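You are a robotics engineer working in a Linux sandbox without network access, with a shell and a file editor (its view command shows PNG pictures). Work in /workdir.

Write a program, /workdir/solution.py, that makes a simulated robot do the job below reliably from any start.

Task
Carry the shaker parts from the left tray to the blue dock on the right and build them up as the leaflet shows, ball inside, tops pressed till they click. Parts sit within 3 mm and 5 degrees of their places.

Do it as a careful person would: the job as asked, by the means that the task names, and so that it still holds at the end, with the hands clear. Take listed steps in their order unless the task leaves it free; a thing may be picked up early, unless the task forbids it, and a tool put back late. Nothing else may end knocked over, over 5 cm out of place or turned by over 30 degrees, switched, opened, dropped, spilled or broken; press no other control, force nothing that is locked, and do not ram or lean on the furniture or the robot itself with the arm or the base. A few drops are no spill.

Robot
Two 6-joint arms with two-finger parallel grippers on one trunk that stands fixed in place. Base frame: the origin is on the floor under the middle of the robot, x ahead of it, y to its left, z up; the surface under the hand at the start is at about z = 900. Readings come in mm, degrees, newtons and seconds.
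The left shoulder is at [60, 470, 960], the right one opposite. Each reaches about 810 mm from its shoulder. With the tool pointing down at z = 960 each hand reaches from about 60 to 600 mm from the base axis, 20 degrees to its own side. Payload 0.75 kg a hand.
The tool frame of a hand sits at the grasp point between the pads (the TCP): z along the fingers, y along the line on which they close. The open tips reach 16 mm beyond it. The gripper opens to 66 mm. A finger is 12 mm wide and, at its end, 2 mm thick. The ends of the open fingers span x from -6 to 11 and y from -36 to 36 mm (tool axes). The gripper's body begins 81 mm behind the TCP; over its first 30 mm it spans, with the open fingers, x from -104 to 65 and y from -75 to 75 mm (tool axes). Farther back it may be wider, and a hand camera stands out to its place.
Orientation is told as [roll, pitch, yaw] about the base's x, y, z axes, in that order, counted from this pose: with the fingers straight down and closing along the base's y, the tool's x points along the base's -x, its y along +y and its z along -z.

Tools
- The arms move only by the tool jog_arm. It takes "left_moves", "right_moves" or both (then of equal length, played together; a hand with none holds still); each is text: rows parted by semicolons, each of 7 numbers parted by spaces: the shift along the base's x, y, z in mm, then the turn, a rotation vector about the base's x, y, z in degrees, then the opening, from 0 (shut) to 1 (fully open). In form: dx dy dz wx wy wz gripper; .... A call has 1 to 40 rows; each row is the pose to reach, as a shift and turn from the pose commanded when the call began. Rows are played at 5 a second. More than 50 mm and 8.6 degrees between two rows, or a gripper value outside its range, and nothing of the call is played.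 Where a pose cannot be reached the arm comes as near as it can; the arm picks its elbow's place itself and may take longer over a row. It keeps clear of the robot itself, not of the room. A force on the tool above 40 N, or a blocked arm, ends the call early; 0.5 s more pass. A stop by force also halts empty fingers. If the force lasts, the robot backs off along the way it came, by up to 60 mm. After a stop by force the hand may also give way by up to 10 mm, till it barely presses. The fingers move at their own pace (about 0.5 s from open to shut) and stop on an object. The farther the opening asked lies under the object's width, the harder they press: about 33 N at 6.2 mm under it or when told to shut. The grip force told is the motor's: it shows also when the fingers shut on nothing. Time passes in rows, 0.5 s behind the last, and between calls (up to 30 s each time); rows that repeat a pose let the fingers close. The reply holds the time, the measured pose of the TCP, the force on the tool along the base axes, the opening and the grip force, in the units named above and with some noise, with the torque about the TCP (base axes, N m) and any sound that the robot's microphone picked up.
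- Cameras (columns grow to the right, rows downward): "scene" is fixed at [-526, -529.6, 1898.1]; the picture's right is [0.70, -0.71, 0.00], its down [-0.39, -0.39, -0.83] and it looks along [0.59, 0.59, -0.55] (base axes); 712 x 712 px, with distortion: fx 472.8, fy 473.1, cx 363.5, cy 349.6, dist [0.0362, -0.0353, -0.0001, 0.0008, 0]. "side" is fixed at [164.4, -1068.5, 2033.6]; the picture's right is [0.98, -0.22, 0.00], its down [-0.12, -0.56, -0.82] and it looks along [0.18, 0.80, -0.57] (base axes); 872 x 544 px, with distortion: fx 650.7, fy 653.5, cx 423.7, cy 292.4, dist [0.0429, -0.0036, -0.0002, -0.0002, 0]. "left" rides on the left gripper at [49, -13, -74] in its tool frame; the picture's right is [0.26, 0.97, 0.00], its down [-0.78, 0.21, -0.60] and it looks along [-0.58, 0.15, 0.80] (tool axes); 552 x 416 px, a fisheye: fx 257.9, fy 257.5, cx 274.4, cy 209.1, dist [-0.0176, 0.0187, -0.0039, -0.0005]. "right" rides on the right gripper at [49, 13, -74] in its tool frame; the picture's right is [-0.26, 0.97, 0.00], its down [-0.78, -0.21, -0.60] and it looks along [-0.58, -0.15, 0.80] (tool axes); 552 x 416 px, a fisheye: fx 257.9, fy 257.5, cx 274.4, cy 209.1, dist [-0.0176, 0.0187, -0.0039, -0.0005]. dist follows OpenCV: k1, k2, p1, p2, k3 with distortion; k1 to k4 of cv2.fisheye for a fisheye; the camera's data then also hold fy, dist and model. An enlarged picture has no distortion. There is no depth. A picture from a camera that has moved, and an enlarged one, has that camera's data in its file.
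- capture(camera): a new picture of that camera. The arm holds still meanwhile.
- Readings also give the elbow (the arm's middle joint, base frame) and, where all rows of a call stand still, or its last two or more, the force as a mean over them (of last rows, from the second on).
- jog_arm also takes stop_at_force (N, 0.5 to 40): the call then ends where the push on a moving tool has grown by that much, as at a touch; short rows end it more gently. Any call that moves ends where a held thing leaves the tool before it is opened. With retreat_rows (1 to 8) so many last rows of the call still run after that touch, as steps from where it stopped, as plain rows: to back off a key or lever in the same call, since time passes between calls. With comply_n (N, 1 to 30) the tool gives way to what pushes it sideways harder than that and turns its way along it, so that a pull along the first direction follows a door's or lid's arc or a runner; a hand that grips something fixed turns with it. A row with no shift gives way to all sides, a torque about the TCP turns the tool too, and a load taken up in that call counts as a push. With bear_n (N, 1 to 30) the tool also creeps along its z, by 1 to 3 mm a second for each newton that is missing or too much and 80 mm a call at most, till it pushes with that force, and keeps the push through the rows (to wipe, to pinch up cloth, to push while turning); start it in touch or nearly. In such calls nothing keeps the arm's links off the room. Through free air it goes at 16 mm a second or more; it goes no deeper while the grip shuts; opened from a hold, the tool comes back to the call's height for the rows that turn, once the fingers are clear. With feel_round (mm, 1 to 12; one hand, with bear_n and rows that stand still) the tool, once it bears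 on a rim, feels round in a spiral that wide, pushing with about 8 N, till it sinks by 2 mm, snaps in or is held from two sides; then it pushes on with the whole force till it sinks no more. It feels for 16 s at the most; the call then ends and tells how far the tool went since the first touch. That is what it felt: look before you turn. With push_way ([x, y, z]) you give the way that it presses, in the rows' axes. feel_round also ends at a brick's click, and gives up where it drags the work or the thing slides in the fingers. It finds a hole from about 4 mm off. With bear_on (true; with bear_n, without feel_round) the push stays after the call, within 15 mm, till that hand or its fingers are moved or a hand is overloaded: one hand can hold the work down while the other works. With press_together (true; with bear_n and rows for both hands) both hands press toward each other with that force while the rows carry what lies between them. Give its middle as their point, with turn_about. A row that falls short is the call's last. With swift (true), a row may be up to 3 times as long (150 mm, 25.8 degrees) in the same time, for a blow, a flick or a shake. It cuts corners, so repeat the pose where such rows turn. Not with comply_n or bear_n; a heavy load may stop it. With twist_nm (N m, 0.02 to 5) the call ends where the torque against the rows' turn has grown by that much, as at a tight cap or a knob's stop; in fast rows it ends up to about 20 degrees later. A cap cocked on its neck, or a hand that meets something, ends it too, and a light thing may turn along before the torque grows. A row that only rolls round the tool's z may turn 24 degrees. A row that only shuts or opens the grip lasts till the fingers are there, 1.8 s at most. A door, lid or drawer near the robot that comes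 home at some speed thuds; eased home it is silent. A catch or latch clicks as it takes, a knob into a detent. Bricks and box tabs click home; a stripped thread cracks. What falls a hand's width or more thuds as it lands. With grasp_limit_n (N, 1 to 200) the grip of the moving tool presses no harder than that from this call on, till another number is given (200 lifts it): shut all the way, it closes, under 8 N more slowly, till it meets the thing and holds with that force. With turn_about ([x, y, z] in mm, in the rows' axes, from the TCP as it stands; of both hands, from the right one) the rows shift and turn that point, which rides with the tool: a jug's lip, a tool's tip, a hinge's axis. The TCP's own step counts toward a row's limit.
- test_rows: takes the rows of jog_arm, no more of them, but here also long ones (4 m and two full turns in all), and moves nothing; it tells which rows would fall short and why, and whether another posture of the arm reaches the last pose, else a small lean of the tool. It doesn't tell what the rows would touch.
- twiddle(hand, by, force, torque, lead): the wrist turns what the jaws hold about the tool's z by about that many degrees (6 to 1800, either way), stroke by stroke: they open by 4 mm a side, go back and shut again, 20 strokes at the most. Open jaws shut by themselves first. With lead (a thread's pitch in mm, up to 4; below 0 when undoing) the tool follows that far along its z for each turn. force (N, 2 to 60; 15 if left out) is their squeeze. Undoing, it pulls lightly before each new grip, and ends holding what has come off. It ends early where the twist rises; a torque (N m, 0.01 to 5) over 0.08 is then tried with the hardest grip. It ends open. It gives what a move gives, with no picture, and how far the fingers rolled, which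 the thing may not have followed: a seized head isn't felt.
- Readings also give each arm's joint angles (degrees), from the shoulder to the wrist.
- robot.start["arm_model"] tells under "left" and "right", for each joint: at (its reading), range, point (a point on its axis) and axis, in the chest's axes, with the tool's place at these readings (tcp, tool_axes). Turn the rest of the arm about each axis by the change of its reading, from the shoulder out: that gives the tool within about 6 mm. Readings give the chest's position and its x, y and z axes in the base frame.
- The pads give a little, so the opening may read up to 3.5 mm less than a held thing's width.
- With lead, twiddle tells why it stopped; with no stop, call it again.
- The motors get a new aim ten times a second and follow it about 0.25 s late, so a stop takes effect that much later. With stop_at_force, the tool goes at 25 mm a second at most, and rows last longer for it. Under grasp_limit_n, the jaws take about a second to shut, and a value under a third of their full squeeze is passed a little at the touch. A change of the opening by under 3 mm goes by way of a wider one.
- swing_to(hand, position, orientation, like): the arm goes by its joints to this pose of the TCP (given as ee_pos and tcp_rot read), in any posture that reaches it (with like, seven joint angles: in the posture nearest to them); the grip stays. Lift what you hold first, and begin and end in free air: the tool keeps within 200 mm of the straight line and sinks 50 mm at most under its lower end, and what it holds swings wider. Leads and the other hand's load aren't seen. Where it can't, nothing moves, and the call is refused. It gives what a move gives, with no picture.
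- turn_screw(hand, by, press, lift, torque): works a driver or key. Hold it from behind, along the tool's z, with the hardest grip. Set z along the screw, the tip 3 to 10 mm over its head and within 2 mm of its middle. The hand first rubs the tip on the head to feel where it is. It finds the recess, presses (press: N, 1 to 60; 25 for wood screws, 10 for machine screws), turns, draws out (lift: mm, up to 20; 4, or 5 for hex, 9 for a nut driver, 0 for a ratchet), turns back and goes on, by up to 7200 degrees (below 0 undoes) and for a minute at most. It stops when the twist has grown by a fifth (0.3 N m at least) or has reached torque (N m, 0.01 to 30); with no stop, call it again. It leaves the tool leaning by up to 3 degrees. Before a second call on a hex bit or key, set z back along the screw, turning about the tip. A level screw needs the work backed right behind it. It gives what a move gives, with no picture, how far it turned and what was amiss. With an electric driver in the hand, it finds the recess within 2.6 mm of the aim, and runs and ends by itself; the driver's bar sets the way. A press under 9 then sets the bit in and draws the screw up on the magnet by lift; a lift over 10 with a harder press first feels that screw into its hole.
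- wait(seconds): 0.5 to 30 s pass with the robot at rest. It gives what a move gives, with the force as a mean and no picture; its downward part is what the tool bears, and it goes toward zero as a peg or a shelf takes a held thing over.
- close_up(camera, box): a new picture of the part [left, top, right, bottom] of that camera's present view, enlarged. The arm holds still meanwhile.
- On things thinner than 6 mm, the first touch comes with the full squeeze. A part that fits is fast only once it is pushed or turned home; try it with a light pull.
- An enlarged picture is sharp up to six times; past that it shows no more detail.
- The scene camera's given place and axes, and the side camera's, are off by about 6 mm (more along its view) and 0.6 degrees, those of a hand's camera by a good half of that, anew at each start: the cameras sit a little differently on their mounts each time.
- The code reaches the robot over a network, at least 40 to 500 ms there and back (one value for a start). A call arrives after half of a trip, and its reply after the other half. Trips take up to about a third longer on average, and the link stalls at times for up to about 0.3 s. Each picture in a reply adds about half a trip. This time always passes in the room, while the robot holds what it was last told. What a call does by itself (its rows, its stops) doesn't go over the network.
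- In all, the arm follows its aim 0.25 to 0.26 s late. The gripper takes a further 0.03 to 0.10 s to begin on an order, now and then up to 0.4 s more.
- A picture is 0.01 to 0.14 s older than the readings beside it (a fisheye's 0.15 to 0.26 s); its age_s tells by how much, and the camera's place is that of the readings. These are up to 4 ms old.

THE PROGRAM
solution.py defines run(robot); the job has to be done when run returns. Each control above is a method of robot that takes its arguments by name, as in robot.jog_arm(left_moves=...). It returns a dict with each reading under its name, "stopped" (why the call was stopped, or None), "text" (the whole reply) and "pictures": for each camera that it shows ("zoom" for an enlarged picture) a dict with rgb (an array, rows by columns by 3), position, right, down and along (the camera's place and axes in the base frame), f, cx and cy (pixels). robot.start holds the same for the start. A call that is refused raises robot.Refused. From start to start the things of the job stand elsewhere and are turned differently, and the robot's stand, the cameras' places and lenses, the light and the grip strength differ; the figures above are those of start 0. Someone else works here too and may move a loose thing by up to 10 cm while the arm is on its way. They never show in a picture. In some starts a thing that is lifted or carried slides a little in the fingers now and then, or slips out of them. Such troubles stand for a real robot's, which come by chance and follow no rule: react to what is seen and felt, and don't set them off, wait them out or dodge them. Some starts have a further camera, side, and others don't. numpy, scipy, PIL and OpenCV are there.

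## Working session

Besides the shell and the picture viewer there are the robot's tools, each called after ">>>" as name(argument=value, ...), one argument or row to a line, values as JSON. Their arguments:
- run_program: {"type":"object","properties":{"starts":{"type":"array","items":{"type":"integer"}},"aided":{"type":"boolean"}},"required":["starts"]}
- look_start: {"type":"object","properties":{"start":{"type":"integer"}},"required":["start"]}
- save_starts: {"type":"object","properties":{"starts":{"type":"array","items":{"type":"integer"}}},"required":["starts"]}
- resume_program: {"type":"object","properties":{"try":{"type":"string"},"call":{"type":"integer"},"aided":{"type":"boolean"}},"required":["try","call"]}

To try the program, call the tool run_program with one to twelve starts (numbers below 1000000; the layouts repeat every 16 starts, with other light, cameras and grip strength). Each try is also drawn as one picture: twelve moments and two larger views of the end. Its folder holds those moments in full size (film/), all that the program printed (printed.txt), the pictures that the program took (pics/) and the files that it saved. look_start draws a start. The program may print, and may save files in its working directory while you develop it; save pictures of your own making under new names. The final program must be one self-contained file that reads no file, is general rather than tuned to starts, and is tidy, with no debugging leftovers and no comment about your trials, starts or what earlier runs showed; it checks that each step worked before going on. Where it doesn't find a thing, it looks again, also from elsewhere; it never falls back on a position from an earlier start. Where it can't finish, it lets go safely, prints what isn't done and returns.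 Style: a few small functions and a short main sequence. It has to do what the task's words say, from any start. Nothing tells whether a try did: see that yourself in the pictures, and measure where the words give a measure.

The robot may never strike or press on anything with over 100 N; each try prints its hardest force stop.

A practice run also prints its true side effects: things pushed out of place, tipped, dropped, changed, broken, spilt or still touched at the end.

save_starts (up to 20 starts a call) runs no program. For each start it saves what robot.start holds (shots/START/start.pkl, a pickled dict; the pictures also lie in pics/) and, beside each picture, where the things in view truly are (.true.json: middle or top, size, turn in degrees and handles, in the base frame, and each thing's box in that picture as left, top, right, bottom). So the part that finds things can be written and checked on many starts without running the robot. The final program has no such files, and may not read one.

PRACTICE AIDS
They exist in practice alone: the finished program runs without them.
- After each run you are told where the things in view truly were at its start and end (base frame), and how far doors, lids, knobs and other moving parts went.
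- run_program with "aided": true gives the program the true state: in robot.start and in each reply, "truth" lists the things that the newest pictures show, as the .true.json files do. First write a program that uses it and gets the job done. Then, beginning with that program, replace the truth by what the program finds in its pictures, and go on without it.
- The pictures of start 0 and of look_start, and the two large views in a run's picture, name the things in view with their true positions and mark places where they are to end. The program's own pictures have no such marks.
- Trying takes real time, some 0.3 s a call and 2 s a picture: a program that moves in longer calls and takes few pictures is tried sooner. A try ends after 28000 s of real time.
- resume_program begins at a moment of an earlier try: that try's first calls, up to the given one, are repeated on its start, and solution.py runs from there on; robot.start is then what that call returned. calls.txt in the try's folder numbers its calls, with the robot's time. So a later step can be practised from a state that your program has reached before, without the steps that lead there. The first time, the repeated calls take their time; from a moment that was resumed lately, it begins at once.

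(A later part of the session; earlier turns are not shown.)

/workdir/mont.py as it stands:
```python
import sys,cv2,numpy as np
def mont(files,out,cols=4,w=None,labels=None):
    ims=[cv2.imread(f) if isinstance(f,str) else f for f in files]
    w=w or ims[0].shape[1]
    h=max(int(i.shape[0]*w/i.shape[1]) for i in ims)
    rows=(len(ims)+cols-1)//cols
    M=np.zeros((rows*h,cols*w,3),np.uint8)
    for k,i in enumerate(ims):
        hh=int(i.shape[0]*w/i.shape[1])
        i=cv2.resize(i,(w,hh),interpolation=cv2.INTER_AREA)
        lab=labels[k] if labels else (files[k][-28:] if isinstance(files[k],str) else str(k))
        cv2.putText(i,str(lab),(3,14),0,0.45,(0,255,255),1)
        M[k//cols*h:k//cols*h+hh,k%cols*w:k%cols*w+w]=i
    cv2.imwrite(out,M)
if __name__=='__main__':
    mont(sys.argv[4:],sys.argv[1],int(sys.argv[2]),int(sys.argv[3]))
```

>>> run_program(
  starts=[14404,14405,14406,14407,14408,14409,14410,14411,14412,14413,14414,14415],
)

```text
start 14404: the program ran to its end; ended at 1178 s after 896 calls; force stops 0; side effects: none; picture: runs/066_start14404/film.png
truly, at the start (base frame, mm): shaker tin middle [360.0, 380.0, 957.0], turned -90.0 degrees; chilling ball middle [456.0, 403.0, 920.0], turned -147.0 degrees; copper jigger middle [534.0, 162.0, 935.0], turned -84.0 degrees; strainer top middle [372.0, 227.0, 930.0], turned 91.0 degrees; shaker cap middle [285.0, 202.0, 911.0], turned 43.0 degrees; shaker dock middle [420.0, -370.0, 920.0], turned -90.0 degrees; drying tray middle [405.0, 285.0, 906.0], turned -90.0 degrees; plastic cup middle [400.0, 510.0, 944.0], turned -90.0 degrees; plastic cup middle [360.0, 610.0, 944.0], turned 60.0 degrees; plastic cup middle [510.0, 510.0, 944.0], turned 10.0 degrees; lane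 five send button middle [629.0, -494.0, 902.0], slid to -0.0 (shut 0.0, open 2.0); sponge middle [370.0, -810.0, 916.0]; plastic cup middle [470.0, 600.0, 944.0], turned -40.0 degrees
truly, at the end (base frame, mm): shaker tin middle [421.0, -338.0, 969.0], turned -169.0 degrees; chilling ball middle [425.0, -336.0, 936.0], turned 58.0 degrees; copper jigger middle [421.0, -415.0, 951.0], turned -98.0 degrees; strainer top middle [421.0, -338.0, 1039.0], turned 47.0 degrees; shaker cap middle [421.0, -338.0, 1062.0], turned -59.0 degrees; plastic cup middle [400.0, 510.0, 944.0], turned -90.0 degrees; plastic cup middle [360.0, 610.0, 944.0], turned 60.0 degrees; shaker dock middle [420.0, -370.0, 920.0], turned -90.0 degrees; drying tray middle [405.0, 285.0, 906.0], turned -90.0 degrees; plastic cup middle [510.0, 510.0, 944.0], turned 10.0 degrees; plastic cup middle [470.0, 600.0, 944.0], turned -40.0 degrees; tall glass middle [400.0, 740.0, 975.0], turned -90.0 degrees
truly, parts that move: lane five send button slides from 0 (shut) to 2 (open) mm: -0 at the start, -0 to -0 on the way, -0 at the end; lane four send button slides from 0 (shut) to 2 (open) mm: -0 at the start, -0 to -0 on the way, -0 at the end; lane three send button slides from 0 (shut) to 2 (open) mm: -0 at the start, -0 to -0 on the way, -0 at the end; lane six send button slides from 0 (shut) to 2 (open) mm: -0 at the start, -0 to -0 on the way, -0 at the end; lane two send button slides from 0 (shut) to 2 (open) mm: -0 at the start, -0 to -0 on the way, -0 at the end; lane one send button slides from 0 (shut) to 2 (open) mm: -0 at the start, -0 to -0 on the way, -0 at the end
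Mishap: the left arm was stopped: stopped in row 14 (left hand): the held thing left the tool; the commanded pose is now the measured one.
Mishap: the tin does not show where it was expected.
The shaker is built.

start 14405: the program ran to its end; ended at 1130 s after 684 calls; force stops 0; side effects: none; picture: runs/066_start14405/film.png
truly, at the start (base frame, mm): shaker tin middle [433.0, 377.0, 957.0], turned -18.0 degrees; chilling ball middle [557.0, 342.0, 916.0], turned 44.0 degrees; copper jigger middle [550.0, 192.0, 935.0], turned 174.0 degrees; strainer top middle [365.0, 181.0, 930.0], turned -89.0 degrees; shaker cap middle [406.0, 249.0, 915.0], turned -11.0 degrees; drying tray middle [398.0, 272.0, 906.0], turned -89.0 degrees; shaker dock middle [420.0, -370.0, 920.0], turned -90.0 degrees; plastic cup middle [400.0, 510.0, 944.0], turned -90.0 degrees; plastic cup middle [510.0, 510.0, 944.0], turned 10.0 degrees; plastic cup middle [360.0, 610.0, 944.0], turned 60.0 degrees; plastic cup middle [470.0, 600.0, 944.0], turned -40.0 degrees; lane two send button middle [621.0, 202.0, 902.0], slid to -0.0 (shut 0.0, open 2.0); lane five send button middle [629.0, -494.0, 902.0], slid to -0.0 (shut 0.0, open 2.0); sponge middle [370.0, -810.0, 916.0]; lane one send button middle [650.0, 437.0, 902.0], slid to -0.0 (shut 0.0, open 2.0)
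truly, at the end (base frame, mm): shaker tin middle [421.0, -338.0, 969.0], turned -82.0 degrees; chilling ball middle [421.0, -339.0, 936.0], turned -17.0 degrees; copper jigger middle [420.0, -415.0, 951.0], turned 163.0 degrees; strainer top middle [421.0, -338.0, 1039.0], turned -123.0 degrees; shaker cap middle [421.0, -338.0, 1062.0], turned -68.0 degrees; plastic cup middle [400.0, 510.0, 944.0], turned -90.0 degrees; plastic cup middle [360.0, 610.0, 944.0], turned 60.0 degrees; shaker dock middle [420.0, -370.0, 920.0], turned -90.0 degrees; drying tray middle [398.0, 272.0, 906.0], turned -89.0 degrees; plastic cup middle [510.0, 510.0, 944.0], turned 10.0 degrees; plastic cup middle [470.0, 600.0, 944.0], turned -40.0 degrees; tall glass middle [400.0, 740.0, 975.0], turned -90.0 degrees
truly, parts that move: lane two send button slides from 0 (shut) to 2 (open) mm: -0 at the start, -0 to -0 on the way, -0 at the end; lane five send button slides from 0 (shut) to 2 (open) mm: -0 at the start, -0 to -0 on the way, -0 at the end; lane one send button slides from 0 (shut) to 2 (open) mm: -0 at the start, -0 to -0 on the way, -0 at the end; lane four send button slides from 0 (shut) to 2 (open) mm: -0 at the start, -0 to -0 on the way, -0 at the end; lane three send button slides from 0 (shut) to 2 (open) mm: -0 at the start, -0 to -0 on the way, -0 at the end; lane six send button slides from 0 (shut) to 2 (open) mm: -0 at the start, -0 to -0 on the way, -0 at the end
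The shaker is built.

start 14406: the program ran to its end; ended at 1111 s after 667 calls; force stops 0; side effects: none; picture: runs/066_start14406/film.png
truly, at the start (base frame, mm): shaker tin middle [573.0, 245.0, 953.0], turned 57.0 degrees; chilling ball middle [438.0, 339.0, 920.0], turned -12.0 degrees; copper jigger middle [288.0, 140.0, 935.0], turned -180.0 degrees; strainer top middle [417.0, 52.0, 926.0], turned -171.0 degrees; shaker cap middle [528.0, 337.0, 911.0], turned -56.0 degrees; tall glass middle [400.0, 690.0, 975.0], turned -90.0 degrees; plastic cup middle [360.0, 560.0, 944.0], turned 60.0 degrees; lid middle [580.0, 700.0, 1129.0], turned -70.0 degrees; plastic cup middle [470.0, 550.0, 944.0], turned -40.0 degrees; orange juice bottle middle [580.0, 700.0, 1016.0], turned -70.0 degrees; drying tray middle [405.0, 235.0, 906.0], turned -90.0 degrees; plastic cup middle [400.0, 460.0, 944.0], turned -90.0 degrees; lane three send button middle [607.0, -80.0, 902.0], slid to -0.0 (shut 0.0, open 2.0); jigger middle [600.0, 580.0, 944.0], turned -90.0 degrees; plastic cup middle [510.0, 460.0, 944.0], turned 10.0 degrees; lane two send button middle [621.0, 152.0, 902.0], slid to -0.0 (shut 0.0, open 2.0)
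truly, at the end (base frame, mm): shaker tin middle [421.0, -388.0, 969.0], turned -11.0 degrees; chilling ball middle [421.0, -389.0, 936.0], turned 160.0 degrees; copper jigger middle [421.0, -465.0, 951.0], turned 177.0 degrees; strainer top middle [421.0, -388.0, 1039.0], turned 143.0 degrees; shaker cap middle [421.0, -388.0, 1062.0], turned -78.0 degrees; plastic cup middle [400.0, 460.0, 944.0], turned -90.0 degrees; plastic cup middle [360.0, 560.0, 944.0], turned 60.0 degrees; shaker dock middle [420.0, -420.0, 920.0], turned -90.0 degrees; plastic cup middle [470.0, 550.0, 944.0], turned -40.0 degrees; plastic cup middle [510.0, 460.0, 944.0], turned 10.0 degrees; drying tray middle [405.0, 235.0, 906.0], turned -90.0 degrees; tall glass middle [400.0, 690.0, 975.0], turned -90.0 degrees; lid middle [580.0, 700.0, 1129.0], turned -70.0 degrees
truly, parts that move: lane three send button slides from 0 (shut) to 2 (open) mm: -0 at the start, -0 to -0 on the way, -0 at the end; lane two send button slides from 0 (shut) to 2 (open) mm: -0 at the start, -0 to -0 on the way, -0 at the end; lane four send button slides from 0 (shut) to 2 (open) mm: -0 at the start, -0 to -0 on the way, -0 at the end; lane five send button slides from 0 (shut) to 2 (open) mm: -0 at the start, -0 to -0 on the way, -0 at the end; lane six send button slides from 0 (shut) to 2 (open) mm: -0 at the start, -0 to -0 on the way, -0 at the end; lane one send button slides from 0 (shut) to 2 (open) mm: -0 at the start, -0 to -0 on the way, -0 at the end; shaker lid turns from 0 (shut) to 100 (open) degrees: 100 at the start, 100 to 100 on the way, 100 at the end
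The shaker is built.

start 14407: the program ran to its end; ended at 1236 s after 713 calls; force stops 0; side effects: none; picture: runs/066_start14407/film.png
truly, at the start (base frame, mm): shaker tin middle [442.0, 135.0, 957.0], turned 178.0 degrees; chilling ball middle [566.0, 285.0, 916.0], turned -116.0 degrees; copper jigger middle [379.0, 320.0, 939.0], turned -178.0 degrees; strainer top middle [355.0, 150.0, 930.0], turned -91.0 degrees; shaker cap middle [532.0, 179.0, 911.0], turned 161.0 degrees; drying tray middle [392.0, 240.0, 906.0], turned -91.0 degrees; plastic cup middle [400.0, 460.0, 944.0], turned -90.0 degrees; plastic cup middle [510.0, 460.0, 944.0], turned 10.0 degrees; plastic cup middle [360.0, 560.0, 944.0], turned 60.0 degrees; plastic cup middle [470.0, 550.0, 944.0], turned -40.0 degrees; lane two send button middle [621.0, 152.0, 902.0], slid to -0.0 (shut 0.0, open 2.0); lane three send button middle [607.0, -80.0, 902.0], slid to -0.0 (shut 0.0, open 2.0); lane one send button middle [650.0, 387.0, 902.0], slid to -0.0 (shut 0.0, open 2.0); shaker dock middle [420.0, -420.0, 920.0], turned -90.0 degrees
truly, at the end (base frame, mm): shaker tin middle [421.0, -388.0, 969.0], turned 122.0 degrees; chilling ball middle [420.0, -388.0, 936.0], turned 170.0 degrees; copper jigger middle [420.0, -464.0, 951.0], turned -140.0 degrees; strainer top middle [421.0, -388.0, 1039.0], turned -154.0 degrees; shaker cap middle [421.0, -388.0, 1062.0], turned 85.0 degrees; plastic cup middle [400.0, 460.0, 944.0], turned -90.0 degrees; plastic cup middle [360.0, 560.0, 944.0], turned 60.0 degrees; shaker dock middle [420.0, -420.0, 920.0], turned -90.0 degrees; plastic cup middle [470.0, 550.0, 944.0], turned -40.0 degrees; plastic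 cup middle [510.0, 460.0, 944.0], turned 10.0 degrees; drying tray middle [392.0, 240.0, 906.0], turned -91.0 degrees; tall glass middle [400.0, 690.0, 975.0], turned -90.0 degrees; lid middle [580.0, 700.0, 1129.0], turned -70.0 degrees
truly, parts that move: lane two send button slides from 0 (shut) to 2 (open) mm: -0 at the start, -0 to -0 on the way, -0 at the end; lane three send button slides from 0 (shut) to 2 (open) mm: -0 at the start, -0 to -0 on the way, -0 at the end; lane one send button slides from 0 (shut) to 2 (open) mm: -0 at the start, -0 to -0 on the way, -0 at the end; lane four send button slides from 0 (shut) to 2 (open) mm: -0 at the start, -0 to -0 on the way, -0 at the end; lane five send button slides from 0 (shut) to 2 (open) mm: -0 at the start, -0 to -0 on the way, -0 at the end; lane six send button slides from 0 (shut) to 2 (open) mm: -0 at the start, -0 to -0 on the way, -0 at the end
Mishap: the tin does not show where it was expected.
The shaker is built.

start 14408: the program ran to its end; ended at 1012 s after 724 calls; force stops 0; side effects: none; picture: runs/066_start14408/film.png
truly, at the start (base frame, mm): shaker tin middle [522.0, 101.0, 953.0], turned 84.0 degrees; chilling ball middle [429.0, 315.0, 920.0], turned 92.0 degrees; copper jigger middle [384.0, 204.0, 939.0], turned 165.0 degrees; strainer top middle [307.0, 154.0, 930.0], turned -96.0 degrees; shaker cap middle [514.0, 290.0, 911.0], turned 132.0 degrees; drying tray middle [352.0, 239.0, 906.0], turned -96.0 degrees; plastic cup middle [350.0, 510.0, 944.0], turned -90.0 degrees; lane three send button middle [557.0, -30.0, 902.0], slid to -0.0 (shut 0.0, open 2.0); plastic cup middle [460.0, 510.0, 944.0], turned 10.0 degrees; lane two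 send button middle [571.0, 202.0, 902.0], slid to -0.0 (shut 0.0, open 2.0); shaker dock middle [370.0, -370.0, 920.0], turned -90.0 degrees; plastic cup middle [310.0, 610.0, 944.0], turned 60.0 degrees; plastic cup middle [420.0, 600.0, 944.0], turned -40.0 degrees; lane four send button middle [561.0, -261.0, 902.0], slid to -0.0 (shut 0.0, open 2.0); lane one send button middle [600.0, 437.0, 902.0], slid to -0.0 (shut 0.0, open 2.0)
truly, at the end (base frame, mm): shaker tin middle [371.0, -338.0, 969.0], turned 33.0 degrees; chilling ball middle [370.0, -339.0, 936.0], turned -2.0 degrees; copper jigger middle [370.0, -415.0, 951.0], turned 178.0 degrees; strainer top middle [371.0, -338.0, 1039.0], turned -140.0 degrees; shaker cap middle [371.0, -338.0, 1062.0], turned 61.0 degrees; plastic cup middle [350.0, 510.0, 944.0], turned -90.0 degrees; shaker dock middle [370.0, -370.0, 920.0], turned -90.0 degrees; plastic cup middle [310.0, 610.0, 944.0], turned 60.0 degrees; plastic cup middle [460.0, 510.0, 944.0], turned 10.0 degrees; plastic cup middle [420.0, 600.0, 944.0], turned -40.0 degrees; drying tray middle [352.0, 239.0, 906.0], turned -96.0 degrees; tall glass middle [350.0, 740.0, 975.0], turned -90.0 degrees; lid middle [530.0, 750.0, 1129.0], turned -70.0 degrees
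truly, parts that move: lane three send button slides from 0 (shut) to 2 (open) mm: -0 at the start, -0 to -0 on the way, -0 at the end; lane two send button slides from 0 (shut) to 2 (open) mm: -0 at the start, -0 to -0 on the way, -0 at the end; lane four send button slides from 0 (shut) to 2 (open) mm: -0 at the start, -0 to -0 on the way, -0 at the end; lane one send button slides from 0 (shut) to 2 (open) mm: -0 at the start, -0 to -0 on the way, -0 at the end; lane five send button slides from 0 (shut) to 2 (open) mm: -0 at the start, -0 to -0 on the way, -0 at the end; shaker lid turns from 0 (shut) to 100 (open) degrees: 100 at the start, 100 to 100 on the way, 100 at the end
Mishap: the cap does not show where it was expected.
The shaker is built.

start 14409: the program ran to its end; ended at 1358 s after 769 calls; force stops 0; side effects: none; picture: runs/066_start14409/film.png
truly, at the start (base frame, mm): shaker tin middle [543.0, 366.0, 953.0], turned 15.0 degrees; chilling ball middle [444.0, 314.0, 921.0], turned -93.0 degrees; copper jigger middle [410.0, 173.0, 939.0], turned 179.0 degrees; strainer top middle [331.0, 205.0, 930.0], turned 93.0 degrees; shaker cap middle [422.0, 89.0, 911.0], turned -171.0 degrees; drying tray middle [394.0, 272.0, 906.0], turned -93.0 degrees; shaker dock middle [420.0, -370.0, 920.0], turned -90.0 degrees; plastic cup middle [400.0, 510.0, 944.0], turned -90.0 degrees; lane two send button middle [621.0, 202.0, 902.0], slid to -0.0 (shut 0.0, open 2.0); lane five send button middle [629.0, -494.0, 902.0], slid to -0.0 (shut 0.0, open 2.0); plastic cup middle [510.0, 510.0, 944.0], turned 10.0 degrees; sponge middle [370.0, -810.0, 916.0]; plastic cup middle [360.0, 610.0, 944.0], turned 60.0 degrees
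truly, at the end (base frame, mm): shaker tin middle [421.0, -337.0, 969.0], turned -44.0 degrees; chilling ball middle [420.0, -338.0, 936.0], turned -157.0 degrees; copper jigger middle [420.0, -414.0, 951.0], turned 113.0 degrees; strainer top middle [421.0, -337.0, 1039.0], turned 50.0 degrees; shaker cap middle [421.0, -337.0, 1062.0], turned 123.0 degrees; plastic cup middle [400.0, 510.0, 944.0], turned -90.0 degrees; shaker dock middle [420.0, -370.0, 920.0], turned -90.0 degrees; plastic cup middle [360.0, 610.0, 944.0], turned 60.0 degrees; drying tray middle [394.0, 272.0, 906.0], turned -93.0 degrees; plastic cup middle [510.0, 510.0, 944.0], turned 10.0 degrees; plastic cup middle [470.0, 600.0, 944.0], turned -40.0 degrees; tall glass middle [400.0, 740.0, 975.0], turned -90.0 degrees
truly, parts that move: lane two send button slides from 0 (shut) to 2 (open) mm: -0 at the start, -0 to -0 on the way, -0 at the end; lane five send button slides from 0 (shut) to 2 (open) mm: -0 at the start, -0 to -0 on the way, -0 at the end; lane four send button slides from 0 (shut) to 2 (open) mm: -0 at the start, -0 to -0 on the way, -0 at the end; lane three send button slides from 0 (shut) to 2 (open) mm: -0 at the start, -0 to -0 on the way, -0 at the end; lane six send button slides from 0 (shut) to 2 (open) mm: -0 at the start, -0 to -0 on the way, -0 at the end; lane one send button slides from 0 (shut) to 2 (open) mm: -0 at the start, -0 to -0 on the way, -0 at the end; shaker lid turns from 0 (shut) to 100 (open) degrees: 100 at the start, 100 to 100 on the way, 100 at the end
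Mishap: the left arm was stopped: stopped in row 9 (left hand): the held thing left the tool; the commanded pose is now the measured one.
The shaker is built.

start 14410: the program ran to its end; ended at 988 s after 710 calls; force stops 0; side effects: none; picture: runs/066_start14410/film.png
truly, at the start (base frame, mm): shaker tin middle [475.0, 257.0, 957.0], turned -111.0 degrees; chilling ball middle [574.0, 243.0, 920.0], turned 158.0 degrees; copper jigger middle [553.0, 13.0, 935.0], turned 98.0 degrees; strainer top middle [418.0, 80.0, 930.0], turned -111.0 degrees; shaker cap middle [513.0, 143.0, 915.0], turned -161.0 degrees; tall glass middle [450.0, 640.0, 975.0], turned -90.0 degrees; plastic cup middle [410.0, 510.0, 944.0], turned 60.0 degrees; lid middle [630.0, 650.0, 1129.0], turned -70.0 degrees; orange juice bottle middle [630.0, 650.0, 1016.0], turned -70.0 degrees; plastic cup middle [520.0, 500.0, 944.0], turned -40.0 degrees; drying tray middle [483.0, 152.0, 906.0], turned -111.0 degrees; plastic cup middle [450.0, 410.0, 944.0], turned -90.0 degrees; jigger middle [650.0, 530.0, 944.0], turned -90.0 degrees; lane three send button middle [657.0, -130.0, 902.0], slid to -0.0 (shut 0.0, open 2.0); plastic cup middle [560.0, 410.0, 944.0], turned 10.0 degrees
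truly, at the end (base frame, mm): shaker tin middle [471.0, -438.0, 969.0], turned 159.0 degrees; chilling ball middle [471.0, -437.0, 936.0], turned -179.0 degrees; copper jigger middle [471.0, -515.0, 951.0], turned 133.0 degrees; strainer top middle [471.0, -438.0, 1039.0], turned -162.0 degrees; shaker cap middle [471.0, -438.0, 1062.0], turned 127.0 degrees; plastic cup middle [410.0, 510.0, 944.0], turned 60.0 degrees; plastic cup middle [450.0, 410.0, 944.0], turned -90.0 degrees; shaker dock middle [470.0, -470.0, 920.0], turned -90.0 degrees; tall glass middle [450.0, 640.0, 975.0], turned -90.0 degrees; plastic cup middle [520.0, 500.0, 944.0], turned -40.0 degrees; plastic cup middle [560.0, 410.0, 944.0], turned 10.0 degrees; lid middle [630.0, 650.0, 1129.0], turned -70.0 degrees
truly, parts that move: lane three send button slides from 0 (shut) to 2 (open) mm: -0 at the start, -0 to -0 on the way, -0 at the end; lane four send button slides from 0 (shut) to 2 (open) mm: -0 at the start, -0 to -0 on the way, -0 at the end; lane five send button slides from 0 (shut) to 2 (open) mm: -0 at the start, -0 to -0 on the way, -0 at the end; lane six send button slides from 0 (shut) to 2 (open) mm: -0 at the start, -0 to -0 on the way, -0 at the end; lane two send button slides from 0 (shut) to 2 (open) mm: -0 at the start, -0 to -0 on the way, -0 at the end; lane one send button slides from 0 (shut) to 2 (open) mm: -0 at the start, -0 to -0 on the way, -0 at the end
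The shaker is built.

start 14411: the program ran to its end; ended at 980 s after 682 calls; force stops 0; side effects: none; picture: runs/066_start14411/film.png
truly, at the start (base frame, mm): shaker tin middle [324.0, 387.0, 957.0], turned 34.0 degrees; chilling ball middle [524.0, 407.0, 916.0], turned -58.0 degrees; copper jigger middle [319.0, 70.0, 935.0], turned -126.0 degrees; strainer top middle [313.0, 270.0, 930.0], turned 103.0 degrees; shaker cap middle [418.0, 314.0, 915.0], turned -22.0 degrees; drying tray middle [346.0, 341.0, 906.0], turned -90.0 degrees; shaker dock middle [370.0, -320.0, 920.0], turned -90.0 degrees; plastic cup middle [350.0, 560.0, 944.0], turned -90.0 degrees; plastic cup middle [460.0, 560.0, 944.0], turned 10.0 degrees; sponge middle [320.0, -760.0, 916.0]; lane five send button middle [579.0, -444.0, 902.0], slid to -0.0 (shut 0.0, open 2.0); lane two send button middle [571.0, 252.0, 902.0], slid to -0.0 (shut 0.0, open 2.0); plastic cup middle [310.0, 660.0, 944.0], turned 60.0 degrees; plastic cup middle [420.0, 650.0, 944.0], turned -40.0 degrees; lane one send button middle [600.0, 487.0, 902.0], slid to -0.0 (shut 0.0, open 2.0); lane four send button middle [561.0, -211.0, 902.0], slid to -0.0 (shut 0.0, open 2.0)
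truly, at the end (base frame, mm): shaker tin middle [371.0, -288.0, 969.0], turned -10.0 degrees; chilling ball middle [371.0, -288.0, 936.0], turned -136.0 degrees; copper jigger middle [370.0, -365.0, 951.0], turned -104.0 degrees; strainer top middle [371.0, -288.0, 1039.0], turned 58.0 degrees; shaker cap middle [371.0, -288.0, 1062.0], turned -104.0 degrees; plastic cup middle [350.0, 560.0, 944.0], turned -90.0 degrees; drying tray middle [346.0, 341.0, 906.0], turned -90.0 degrees; shaker dock middle [370.0, -320.0, 920.0], turned -90.0 degrees; plastic cup middle [310.0, 660.0, 944.0], turned 60.0 degrees; plastic cup middle [460.0, 560.0, 944.0], turned 10.0 degrees; plastic cup middle [420.0, 650.0, 944.0], turned -40.0 degrees; sponge middle [320.0, -760.0, 916.0]; lane five send button middle [579.0, -444.0, 902.0], slid to -0.0 (shut 0.0, open 2.0); tall glass middle [350.0, 790.0, 975.0], turned -90.0 degrees
truly, parts that move: lane five send button slides from 0 (shut) to 2 (open) mm: -0 at the start, -0 to -0 on the way, -0 at the end; lane two send button slides from 0 (shut) to 2 (open) mm: -0 at the start, -0 to -0 on the way, -0 at the end; lane one send button slides from 0 (shut) to 2 (open) mm: -0 at the start, -0 to -0 on the way, -0 at the end; lane four send button slides from 0 (shut) to 2 (open) mm: -0 at the start, -0 to -0 on the way, -0 at the end; lane three send button slides from 0 (shut) to 2 (open) mm: -0 at the start, -0 to -0 on the way, -0 at the end; lane six send button slides from 0 (shut) to 2 (open) mm: -0 at the start, -0 to -0 on the way, -0 at the end; shaker lid turns from 0 (shut) to 100 (open) degrees: 100 at the start, 100 to 100 on the way, 100 at the end
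Mishap: the tin does not show where it was expected.
The shaker is built.

start 14412: the program ran to its end; ended at 1206 s after 765 calls; force stops 0; side effects: none; picture: runs/066_start14412/film.png
truly, at the start (base frame, mm): shaker tin middle [309.0, 379.0, 957.0], turned 9.0 degrees; chilling ball middle [513.0, 366.0, 916.0], turned -16.0 degrees; copper jigger middle [492.0, 101.0, 935.0], turned -179.0 degrees; strainer top middle [330.0, 206.0, 930.0], turned -144.0 degrees; shaker cap middle [445.0, -11.0, 911.0], turned 32.0 degrees; drying tray middle [341.0, 296.0, 906.0], turned -91.0 degrees; plastic cup middle [350.0, 510.0, 944.0], turned -90.0 degrees; plastic cup middle [460.0, 510.0, 944.0], turned 10.0 degrees; plastic cup middle [420.0, 600.0, 944.0], turned -40.0 degrees; lane one send button middle [600.0, 436.0, 902.0], slid to -0.0 (shut 0.0, open 2.0); plastic cup middle [310.0, 610.0, 944.0], turned 60.0 degrees; lane two send button middle [571.0, 202.0, 902.0], slid to -0.0 (shut 0.0, open 2.0); lane three send button middle [557.0, -30.0, 902.0], slid to -0.0 (shut 0.0, open 2.0); jigger middle [550.0, 630.0, 944.0], turned -90.0 degrees; shaker dock middle [370.0, -370.0, 920.0], turned -90.0 degrees; lane four send button middle [561.0, -262.0, 902.0], slid to -0.0 (shut 0.0, open 2.0)
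truly, at the end (base frame, mm): shaker tin middle [371.0, -338.0, 969.0], turned -59.0 degrees; chilling ball middle [369.0, -338.0, 936.0], turned -101.0 degrees; copper jigger middle [369.0, -415.0, 951.0], turned -137.0 degrees; strainer top middle [371.0, -338.0, 1039.0], turned 163.0 degrees; shaker cap middle [371.0, -338.0, 1062.0], turned 5.0 degrees; plastic cup middle [350.0, 510.0, 944.0], turned -90.0 degrees; shaker dock middle [370.0, -370.0, 920.0], turned -90.0 degrees; plastic cup middle [310.0, 610.0, 944.0], turned 60.0 degrees; drying tray middle [341.0, 296.0, 906.0], turned -91.0 degrees; plastic cup middle [460.0, 510.0, 944.0], turned 10.0 degrees; plastic cup middle [420.0, 600.0, 944.0], turned -40.0 degrees; tall glass middle [350.0, 740.0, 975.0], turned -90.0 degrees; lid middle [530.0, 750.0, 1129.0], turned -70.0 degrees
truly, parts that move: lane one send button slides from 0 (shut) to 2 (open) mm: -0 at the start, -0 to -0 on the way, -0 at the end; lane two send button slides from 0 (shut) to 2 (open) mm: -0 at the start, -0 to -0 on the way, -0 at the end; lane three send button slides from 0 (shut) to 2 (open) mm: -0 at the start, -0 to -0 on the way, -0 at the end; lane four send button slides from 0 (shut) to 2 (open) mm: -0 at the start, -0 to -0 on the way, -0 at the end; lane five send button slides from 0 (shut) to 2 (open) mm: -0 at the start, -0 to -0 on the way, -0 at the end; shaker lid turns from 0 (shut) to 100 (open) degrees: 100 at the start, 100 to 100 on the way, 100 at the end
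Mishap: the right arm was stopped: stopped in row 12 (right hand): the held thing left the tool; the commanded pose is now the measured one.
Mishap: the right arm was stopped: stopped in row 11 (right hand): the held thing left the tool; the commanded pose is now the measured one.
The shaker is built.

start 14413: the program ran to its end; ended at 1191 s after 717 calls; force stops 0; side effects: none; picture: runs/066_start14413/film.png
truly, at the start (base frame, mm): shaker tin middle [519.0, 508.0, 953.0], turned 141.0 degrees; chilling ball middle [344.0, 567.0, 916.0], turned 13.0 degrees; copper jigger middle [362.0, 400.0, 939.0], turned -82.0 degrees; strainer top middle [380.0, 249.0, 930.0], turned -70.0 degrees; shaker cap middle [361.0, 338.0, 915.0], turned -59.0 degrees; drying tray middle [383.0, 346.0, 906.0], turned -70.0 degrees; shaker dock middle [370.0, -270.0, 920.0], turned -90.0 degrees; sponge middle [320.0, -710.0, 916.0]; lane five send button middle [579.0, -394.0, 902.0], slid to -0.0 (shut 0.0, open 2.0); lane two send button middle [571.0, 302.0, 902.0], slid to -0.0 (shut 0.0, open 2.0); plastic cup middle [350.0, 611.0, 944.0], turned -90.0 degrees; plastic cup middle [460.0, 610.0, 944.0], turned 10.0 degrees; lane six send button middle [613.0, -627.0, 902.0], slid to -0.0 (shut 0.0, open 2.0)
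truly, at the end (base frame, mm): shaker tin middle [371.0, -237.0, 969.0], turned 78.0 degrees; chilling ball middle [371.0, -237.0, 936.0], turned -143.0 degrees; copper jigger middle [370.0, -315.0, 951.0], turned -97.0 degrees; strainer top middle [371.0, -237.0, 1039.0], turned -105.0 degrees; shaker cap middle [371.0, -237.0, 1062.0], turned -73.0 degrees; plastic cup middle [352.0, 613.0, 944.0], turned -86.0 degrees; drying tray middle [383.0, 346.0, 906.0], turned -70.0 degrees; shaker dock middle [370.0, -270.0, 920.0], turned -90.0 degrees; plastic cup middle [460.0, 610.0, 944.0], turned 10.0 degrees; plastic cup middle [310.0, 710.0, 944.0], turned 60.0 degrees; sponge middle [320.0, -710.0, 916.0]; plastic cup middle [420.0, 700.0, 944.0], turned -40.0 degrees
truly, parts that move: lane five send button slides from 0 (shut) to 2 (open) mm: -0 at the start, -0 to -0 on the way, -0 at the end; lane two send button slides from 0 (shut) to 2 (open) mm: -0 at the start, -0 to -0 on the way, -0 at the end; lane six send button slides from 0 (shut) to 2 (open) mm: -0 at the start, -0 to -0 on the way, -0 at the end; lane four send button slides from 0 (shut) to 2 (open) mm: -0 at the start, -0 to -0 on the way, -0 at the end; lane three send button slides from 0 (shut) to 2 (open) mm: -0 at the start, -0 to -0 on the way, -0 at the end; lane one send button slides from 0 (shut) to 2 (open) mm: -0 at the start, -0 to -0 on the way, -0 at the end; shaker lid turns from 0 (shut) to 100 (open) degrees: 100 at the start, 100 to 100 on the way, 100 at the end
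The shaker is built.

start 14414: the program ran to its end; ended at 1131 s after 733 calls; force stops 0; side effects: none; picture: runs/066_start14414/film.png
truly, at the start (base frame, mm): shaker tin middle [386.0, 380.0, 957.0], turned -172.0 degrees; chilling ball middle [554.0, 337.0, 916.0], turned -53.0 degrees; copper jigger middle [472.0, 89.0, 935.0], turned -81.0 degrees; strainer top middle [382.0, 235.0, 930.0], turned -104.0 degrees; shaker cap middle [541.0, 183.0, 911.0], turned -36.0 degrees; drying tray middle [403.0, 289.0, 906.0], turned -90.0 degrees; shaker dock middle [420.0, -370.0, 920.0], turned -90.0 degrees; plastic cup middle [400.0, 510.0, 944.0], turned -90.0 degrees; lane two send button middle [621.0, 202.0, 902.0], slid to -0.0 (shut 0.0, open 2.0); lane five send button middle [629.0, -494.0, 902.0], slid to -0.0 (shut 0.0, open 2.0); plastic cup middle [510.0, 510.0, 944.0], turned 10.0 degrees; sponge middle [370.0, -810.0, 916.0]; plastic cup middle [360.0, 610.0, 944.0], turned 60.0 degrees
truly, at the end (base frame, mm): shaker tin middle [421.0, -337.0, 969.0], turned 124.0 degrees; chilling ball middle [424.0, -337.0, 936.0], turned -105.0 degrees; copper jigger middle [419.0, -415.0, 951.0], turned -46.0 degrees; strainer top middle [421.0, -337.0, 1039.0], turned -152.0 degrees; shaker cap middle [421.0, -337.0, 1062.0], turned -103.0 degrees; plastic cup middle [400.0, 510.0, 944.0], turned -90.0 degrees; plastic cup middle [360.0, 610.0, 944.0], turned 60.0 degrees; shaker dock middle [420.0, -370.0, 920.0], turned -90.0 degrees; drying tray middle [403.0, 289.0, 906.0], turned -90.0 degrees; plastic cup middle [510.0, 510.0, 944.0], turned 10.0 degrees; plastic cup middle [470.0, 600.0, 944.0], turned -40.0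 degrees; tall glass middle [400.0, 740.0, 975.0], turned -90.0 degrees
truly, parts that move: lane two send button slides from 0 (shut) to 2 (open) mm: -0 at the start, -0 to -0 on the way, -0 at the end; lane five send button slides from 0 (shut) to 2 (open) mm: -0 at the start, -0 to -0 on the way, -0 at the end; lane four send button slides from 0 (shut) to 2 (open) mm: -0 at the start, -0 to -0 on the way, -0 at the end; lane three send button slides from 0 (shut) to 2 (open) mm: -0 at the start, -0 to -0 on the way, -0 at the end; lane six send button slides from 0 (shut) to 2 (open) mm: -0 at the start, -0 to -0 on the way, -0 at the end; lane one send button slides from 0 (shut) to 2 (open) mm: -0 at the start, -0 to -0 on the way, -0 at the end
Mishap: the tin does not show where it was expected.
The shaker is built.

start 14415: the program ran to its end; ended at 1116 s after 754 calls; force stops 0; side effects: none; picture: runs/066_start14415/film.png
truly, at the start (base frame, mm): shaker tin middle [343.0, 303.0, 957.0], turned -156.0 degrees; chilling ball middle [470.0, 307.0, 920.0], turned -164.0 degrees; copper jigger middle [562.0, 233.0, 935.0], turned -171.0 degrees; strainer top middle [370.0, 145.0, 930.0], turned -90.0 degrees; shaker cap middle [325.0, 24.0, 911.0], turned -3.0 degrees; drying tray middle [405.0, 235.0, 906.0], turned -90.0 degrees; plastic cup middle [400.0, 460.0, 944.0], turned -90.0 degrees; plastic cup middle [510.0, 460.0, 944.0], turned 10.0 degrees; lane three send button middle [607.0, -80.0, 902.0], slid to -0.0 (shut 0.0, open 2.0); lane two send button middle [621.0, 152.0, 902.0], slid to -0.0 (shut 0.0, open 2.0); plastic cup middle [360.0, 560.0, 944.0], turned 60.0 degrees; plastic cup middle [470.0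, 550.0, 944.0], turned -40.0 degrees; shaker dock middle [420.0, -420.0, 920.0], turned -90.0 degrees
truly, at the end (base frame, mm): shaker tin middle [420.0, -387.0, 969.0], turned 140.0 degrees; chilling ball middle [420.0, -386.0, 936.0], turned 105.0 degrees; copper jigger middle [420.0, -464.0, 951.0], turned 145.0 degrees; strainer top middle [420.0, -387.0, 1039.0], turned -136.0 degrees; shaker cap middle [420.0, -387.0, 1062.0], turned -57.0 degrees; plastic cup middle [400.0, 460.0, 944.0], turned -90.0 degrees; plastic cup middle [360.0, 560.0, 944.0], turned 60.0 degrees; shaker dock middle [420.0, -420.0, 920.0], turned -90.0 degrees; plastic cup middle [470.0, 550.0, 944.0], turned -40.0 degrees; plastic cup middle [510.0, 460.0, 944.0], turned 10.0 degrees; drying tray middle [405.0, 235.0, 906.0], turned -90.0 degrees; tall glass middle [400.0, 690.0, 975.0], turned -90.0 degrees; lid middle [580.0, 700.0, 1129.0], turned -70.0 degrees
truly, parts that move: lane three send button slides from 0 (shut) to 2 (open) mm: -0 at the start, -0 to -0 on the way, -0 at the end; lane two send button slides from 0 (shut) to 2 (open) mm: -0 at the start, -0 to -0 on the way, -0 at the end; lane four send button slides from 0 (shut) to 2 (open) mm: -0 at the start, -0 to -0 on the way, -0 at the end; lane five send button slides from 0 (shut) to 2 (open) mm: -0 at the start, -0 to -0 on the way, -0 at the end; lane six send button slides from 0 (shut) to 2 (open) mm: -0 at the start, -0 to -0 on the way, -0 at the end; lane one send button slides from 0 (shut) to 2 (open) mm: -0 at the start, -0 to -0 on the way, -0 at the end
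Mishap: the strainer does not show where it was expected.
Mishap: the right arm was stopped: stopped in row 6 (right hand): the held thing left the tool; the commanded pose is now the measured one.
Mishap: the strainer is not in the right hand.
Mishap: the right arm was stopped: stopped in row 3 (right hand): the held thing left the tool; the commanded pose is now the measured one.
The shaker is built.
```

```bash
cd /workdir && cp -r src src_066 && cp solution.py solution_066.py && ls runs | awk -F_ '$1>=43' | tr '\n' ' '; echo; ls dev; cat dev/unaided.py dev/hooks.py; for d in runs/04[4-9]* runs/05[0-1]* runs/05[3-9]* runs/06[0-2]* runs/064*; do echo "== $d $(wc -l < $d/printed.txt)"; done | tr '\n' ' '
```

```text
043_start9600 043_start9601 043_start9602 043_start9603 043_start9604 043_start9605 043_start9606 043_start9607 043_start9608 043_start9609 043_start9610 043_start9611 044_start9607 044_start9608 044_start9609 044_start9611 045_start9607 046_start9607 047_start9607 048_start7201 048_start7210 048_start8088 048_start9608 048_start9609 048_start9611 049_start9607 050_start7201 050_start7210 050_start8088 050_start9608 050_start9609 050_start9611 051_start7201 051_start8088 051_start9608 051_start9611 052_start11212 052_start11213 052_start11214 052_start11215 052_start11216 052_start11217 052_start11218 052_start11219 052_start11220 052_start11221 052_start11222 052_start11223 053_start11219 054_start11219 055_start11219 056_start11219 057_start11219 058_start11219 059_start11219 060_start8088 061_start7201 062_start4807 063_start12808 063_start12809 063_start12810 063_start12811 063_start12812 063_start12813 063_start12814 063_start12815 063_start12816 063_start12817 063_start12818 063_start12819 064_start12814 065_start12808 066_start14404 066_start14405 066_start14406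 066_start14407 066_start14408 066_start14409 066_start14410 066_start14411 066_start14412 066_start14413 066_start14414 066_start14415 
CAL.pkl
KNOWN.pkl
PAIRS.pkl
X.pkl
an1.py
an2.py
ball.py
ball10.py
ball11.py
ball12.py
ball2.py
ball3.py
ball4.py
ball5.py
ball6.py
ball7.py
ball8.py
ball9.py
base.py
bias.py
build.sh
cal.py
cal1.pkl
cal2.py
caldata.py
calm.py
calm2.py
caltest.py
cand.py
cn.py
cn2.py
cups.py
cut.py
det.py
drop.py
ev.py
exp1.py
exp2.py
exp3.py
exp4.py
exp5.py
exp6.py
exp7.py
exp8.py
exp9.py
expball.py
explib.py
expo.py
exppluck.py
exprel.py
expstep.py
exptamp.py
fallen.py
falls.py
fitlib.py
flip.py
hollow.py
hooks.py
known.py
landrep.py
leaf.py
lk.py
margins.py
mk.py
mode.txt
multi.py
obs.pkl
off.py
pairs.py
pairs2.py
pl.py
plantest.py
pp.py
prof.py
quality.pkl
quality.py
rep.sh
replay.py
rim.py
rim2.py
rim3.py
sh.py
slab2.py
slides.py
spots.py
steps.py
sub.py
t.py
thin.py
tin2.py
unaided.py
vario.py
import json,glob,sys,cv2,numpy as np
sys.path[:0]=['/workdir']
from mont import mont
ims=[];lb=[]
for run in sys.argv[1:]:
    fs=sorted(glob.glob(f'runs/{run}/pics/*.json'))
    J=[json.load(open(f)) for f in fs]
    idx=[i for i,j in enumerate(J) if 'zoom' in fs[i] and j['position'][1]<-200 and 1170<j['position'][2]<1220 and i>45]
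    print(run,[(i,J[i]['position']) for i in idx][:6])
    i=[i for i in idx if J[i-1]['position'][2]<1135 and J[i-2]['position'][2]<1135 and J[i-1]['position'][1]<-200][0]
    for k in(i-3,i-2,i-1,i):
        ims.append(cv2.imread(fs[k][:-4]+'png')); lb.append(f'{run[9:]}:{k}')
mont(ims,'v/a.png',4,370,lb)


# ======== development hooks
import pickle as _pk, time as _time, sys as _sys, builtins as _bi
np.set_printoptions(precision=2,suppress=True,linewidth=200)
LOG=[]; PLAYS=[]; OUT={}; CALLS=[0]; LAST={}
def P(*a): _bi.print(f'[{CALLS[0]}]',*a,file=open('out.txt','a'))
def print(*a): _bi.print(*a); P('PRINT',*a)
def _stack(n=9):
    f=_sys._getframe(2); o=[]
    while f and len(o)<n:
        if not f.f_code.co_name.startswith(('_','<')): o.append(f.f_code.co_name)
        f=f.f_back
    return o
TN={"tin's mouth":'shaker tin','tin':'shaker tin','ball':'chilling ball','strainer':'strainer top','cap':'shaker cap','jigger':'copper jigger'}
class _Spy:
    def __init__(s,r): s._r=r; s.start=r.start; s.Refused=r.Refused
    def __getattr__(s,n):
        f=getattr(s._r,n)
        def _g(**k):
            CALLS[0]+=1; r=f(**k)
            if r.get('heard'): P('HEARD',r['heard'],n,_stack(4),r.get('right_ft_force'))
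            if r.get('stopped'): P('STOPPED',r['stopped'],_stack())
            if 'short' in r.get('text',''): P('TEXT',r['text'][:400])
            if n in('capture','close_up'):
                LAST['truth']=r.get('truth') or []
                for t in LAST['truth']:
                    if t['name'] in TN.values() and t['centre'][2]<890: raise Lost('dev: off the counter')
                    if t['name'] in('shaker dock','drying tray'):
                        o=LAST.setdefault(t['name'],t['centre'])
                        if norm(np.subtract(o,t['centre']))>2.5: P('MOVED',t['name'],o,t['centre']); LAST[t['name']]=t['centre']
            LAST['clock']=r.get('clock',LAST.get('clock')); return r
        return _g
_vinit=View.__init__
def _vi(self,picture,*a,**k):
    _vinit(self,picture,*a,**k); self.picture=picture
View.__init__=_vi
_snap=Arm.snap
def _sn(self,target,radius,*a,**k):
    v=_snap(self,target,radius,*a,**k)
    p=dict(v.picture); p['png']=cv2.imencode('.png',p.pop('rgb'))[1]
    LOG.append(dict(side=self.side,joints=self.joints,errors=self.errors,width=self.width,target=np.array(target),radius=radius,pic=p,pose=self.pose,camera=v.camera,told_mount=self.told_mount,call=CALLS[0],stack=_stack(),truth=LAST.get('truth')))
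    return v
Arm.snap=_sn
_play=Arm.play
def _pl(self,*a,**k):
    try: return _play(self,*a,**k)
    finally: PLAYS.append(dict(side=self.side,q=self.joints,aim=self.aim,pose=self.pose,push=self.push,width=self.width,call=CALLS[0],stack=_stack()))
Arm.play=_pl
_bf=best_fit; MATCHES=[]
def best_fit(view,shape,guess,doubt,others):
    s=_bf(view,shape,guess,doubt,others); MATCHES.append(round(float(s.match),2)); LAST['others']=others; return s
_sight=sight
def sight(scene,arm,shape,*guesses):
    MATCHES.clear(); s=_sight(scene,arm,shape,*guesses); (guess,doubt),others=guesses[0],LAST['others']; t=[(t['centre'],t.get('tilt')) for t in LAST.get('truth',[]) if t['name']==TN.get(shape.name)]
    LOG[-1].update(items=[(shape.name,s.pose)],match=s.match,guess=guess,doubt=doubt,others=[(o.name,p) for o,p in others])
    P(f'  #{len(LOG)-1}',LOG[-1]['side'][0],'/'.join([n for n in LOG[-1]['stack'] if n not in('sight','sightings','measure','remeasure')][:2]),shape.name,'%.2f'%s.match,*([MATCHES] if len(MATCHES)>1 else []),'d',gap(s.pose,guess)[:5],'at',place(s.pose@shape.middle).round(1),'lean %.1f'%lean(s.pose),*t)
    return s
def _trace(name,fmt):
    f=globals()[name]
    def _w(*a,**k):
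        r=f(*a,**k); P(name,fmt(a,r)); return r
    globals()[name]=_w
_trace('scan',lambda a,r:(a[1:3],[s.name for s in a[0].poses if s in a[0].loose()],len(a[0].cups)))
_trace('pick',lambda a,r:(a[1].side,a[2].name,'tilt %.0f width %.1f'%(180-lean(a[3]),a[1].width)))
_trace('free_spot',lambda a,r:a[1].centre(r[0]))
_trace('plan',lambda a,r:(a[1].side,a[2].name,'%.1f'%r[0],'tilt %.0f'%(180-lean(r[1]))))
_trace('placing',lambda a,r:'lean %.0f tilt %.0f'%(lean(r),180-lean(r@inv(a[1].hold))))
_trace('seen_at_goal',lambda a,r:(a[1].name,r))
_trace('tamp',lambda a,r:a[1].name)
_land=Arm.land
def _ld(self,goal,*a,**k):
    _land(self,goal,*a,**k); P('landed',gap(self.pose,goal)[:3],self.push)
Arm.land=_ld
_trace('install',lambda a,r:(a[1].name,LAST['clock']))
_cal=calibrate
def calibrate(scene):
    key=round(float(np.sum(scene.left.robot.start['pictures']['scene']['position']))+scene.left.robot.start['pictures']['scene']['f'],1)
    if key in globals().get('KNOWN',{}):
        c=Calibration([scene.left,scene.right]); c.plates={DOCK:None,TRAY:None}; c.assume(np.array(KNOWN[key]))
        for pl,po in c.plates.items(): scene.put_plate(pl,po)
    else: _cal(scene)
    OUT['key']=key; OUT['x']=np.concatenate([scene.left.errors,scene.right.errors]+[(*p[:2,3],bearing(p[:3,0])) for p in scene.plates.values()]); P('calibrated',OUT['x'][36:])
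_run=run
def run(robot):
    t=_time.time()
    try: _run(_Spy(robot))
    finally:
        P('real %.0f cpu %.0f'%(_time.time()-t,_time.process_time()),'pictures',len(LOG))
        st=dict(robot.start); st['pictures']={k:dict(v,rgb=np.zeros(v['rgb'].shape[:2]+(0,))) for k,v in st.get('pictures',{}).items()}
        _pk.dump(dict(log=LOG,start=st,plays=PLAYS,**OUT),open('log.pkl','wb'))
== runs/044_start9607 1 == runs/044_start9608 4 == runs/044_start9609 3 == runs/044_start9611 3 == runs/045_start9607 6 == runs/046_start9607 4 == runs/047_start9607 6 == runs/048_start7201 1 == runs/048_start7210 2 == runs/048_start8088 1 == runs/048_start9608 2 == runs/048_start9609 4 == runs/048_start9611 2 == runs/049_start9607 8 == runs/050_start7201 1 == runs/050_start7210 2 == runs/050_start8088 1 == runs/050_start9608 2 == runs/050_start9609 2 == runs/050_start9611 1 == runs/051_start7201 1 == runs/051_start8088 2 == runs/051_start9608 5 == runs/051_start9611 1 == runs/053_start11219 2 == runs/054_start11219 5 == runs/055_start11219 22 == runs/056_start11219 1 == runs/057_start11219 2 == runs/058_start11219 4 == runs/059_start11219 2 == runs/060_start8088 2 == runs/061_start7201 2 == runs/062_start4807 2 == runs/064_start12814 17 
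```

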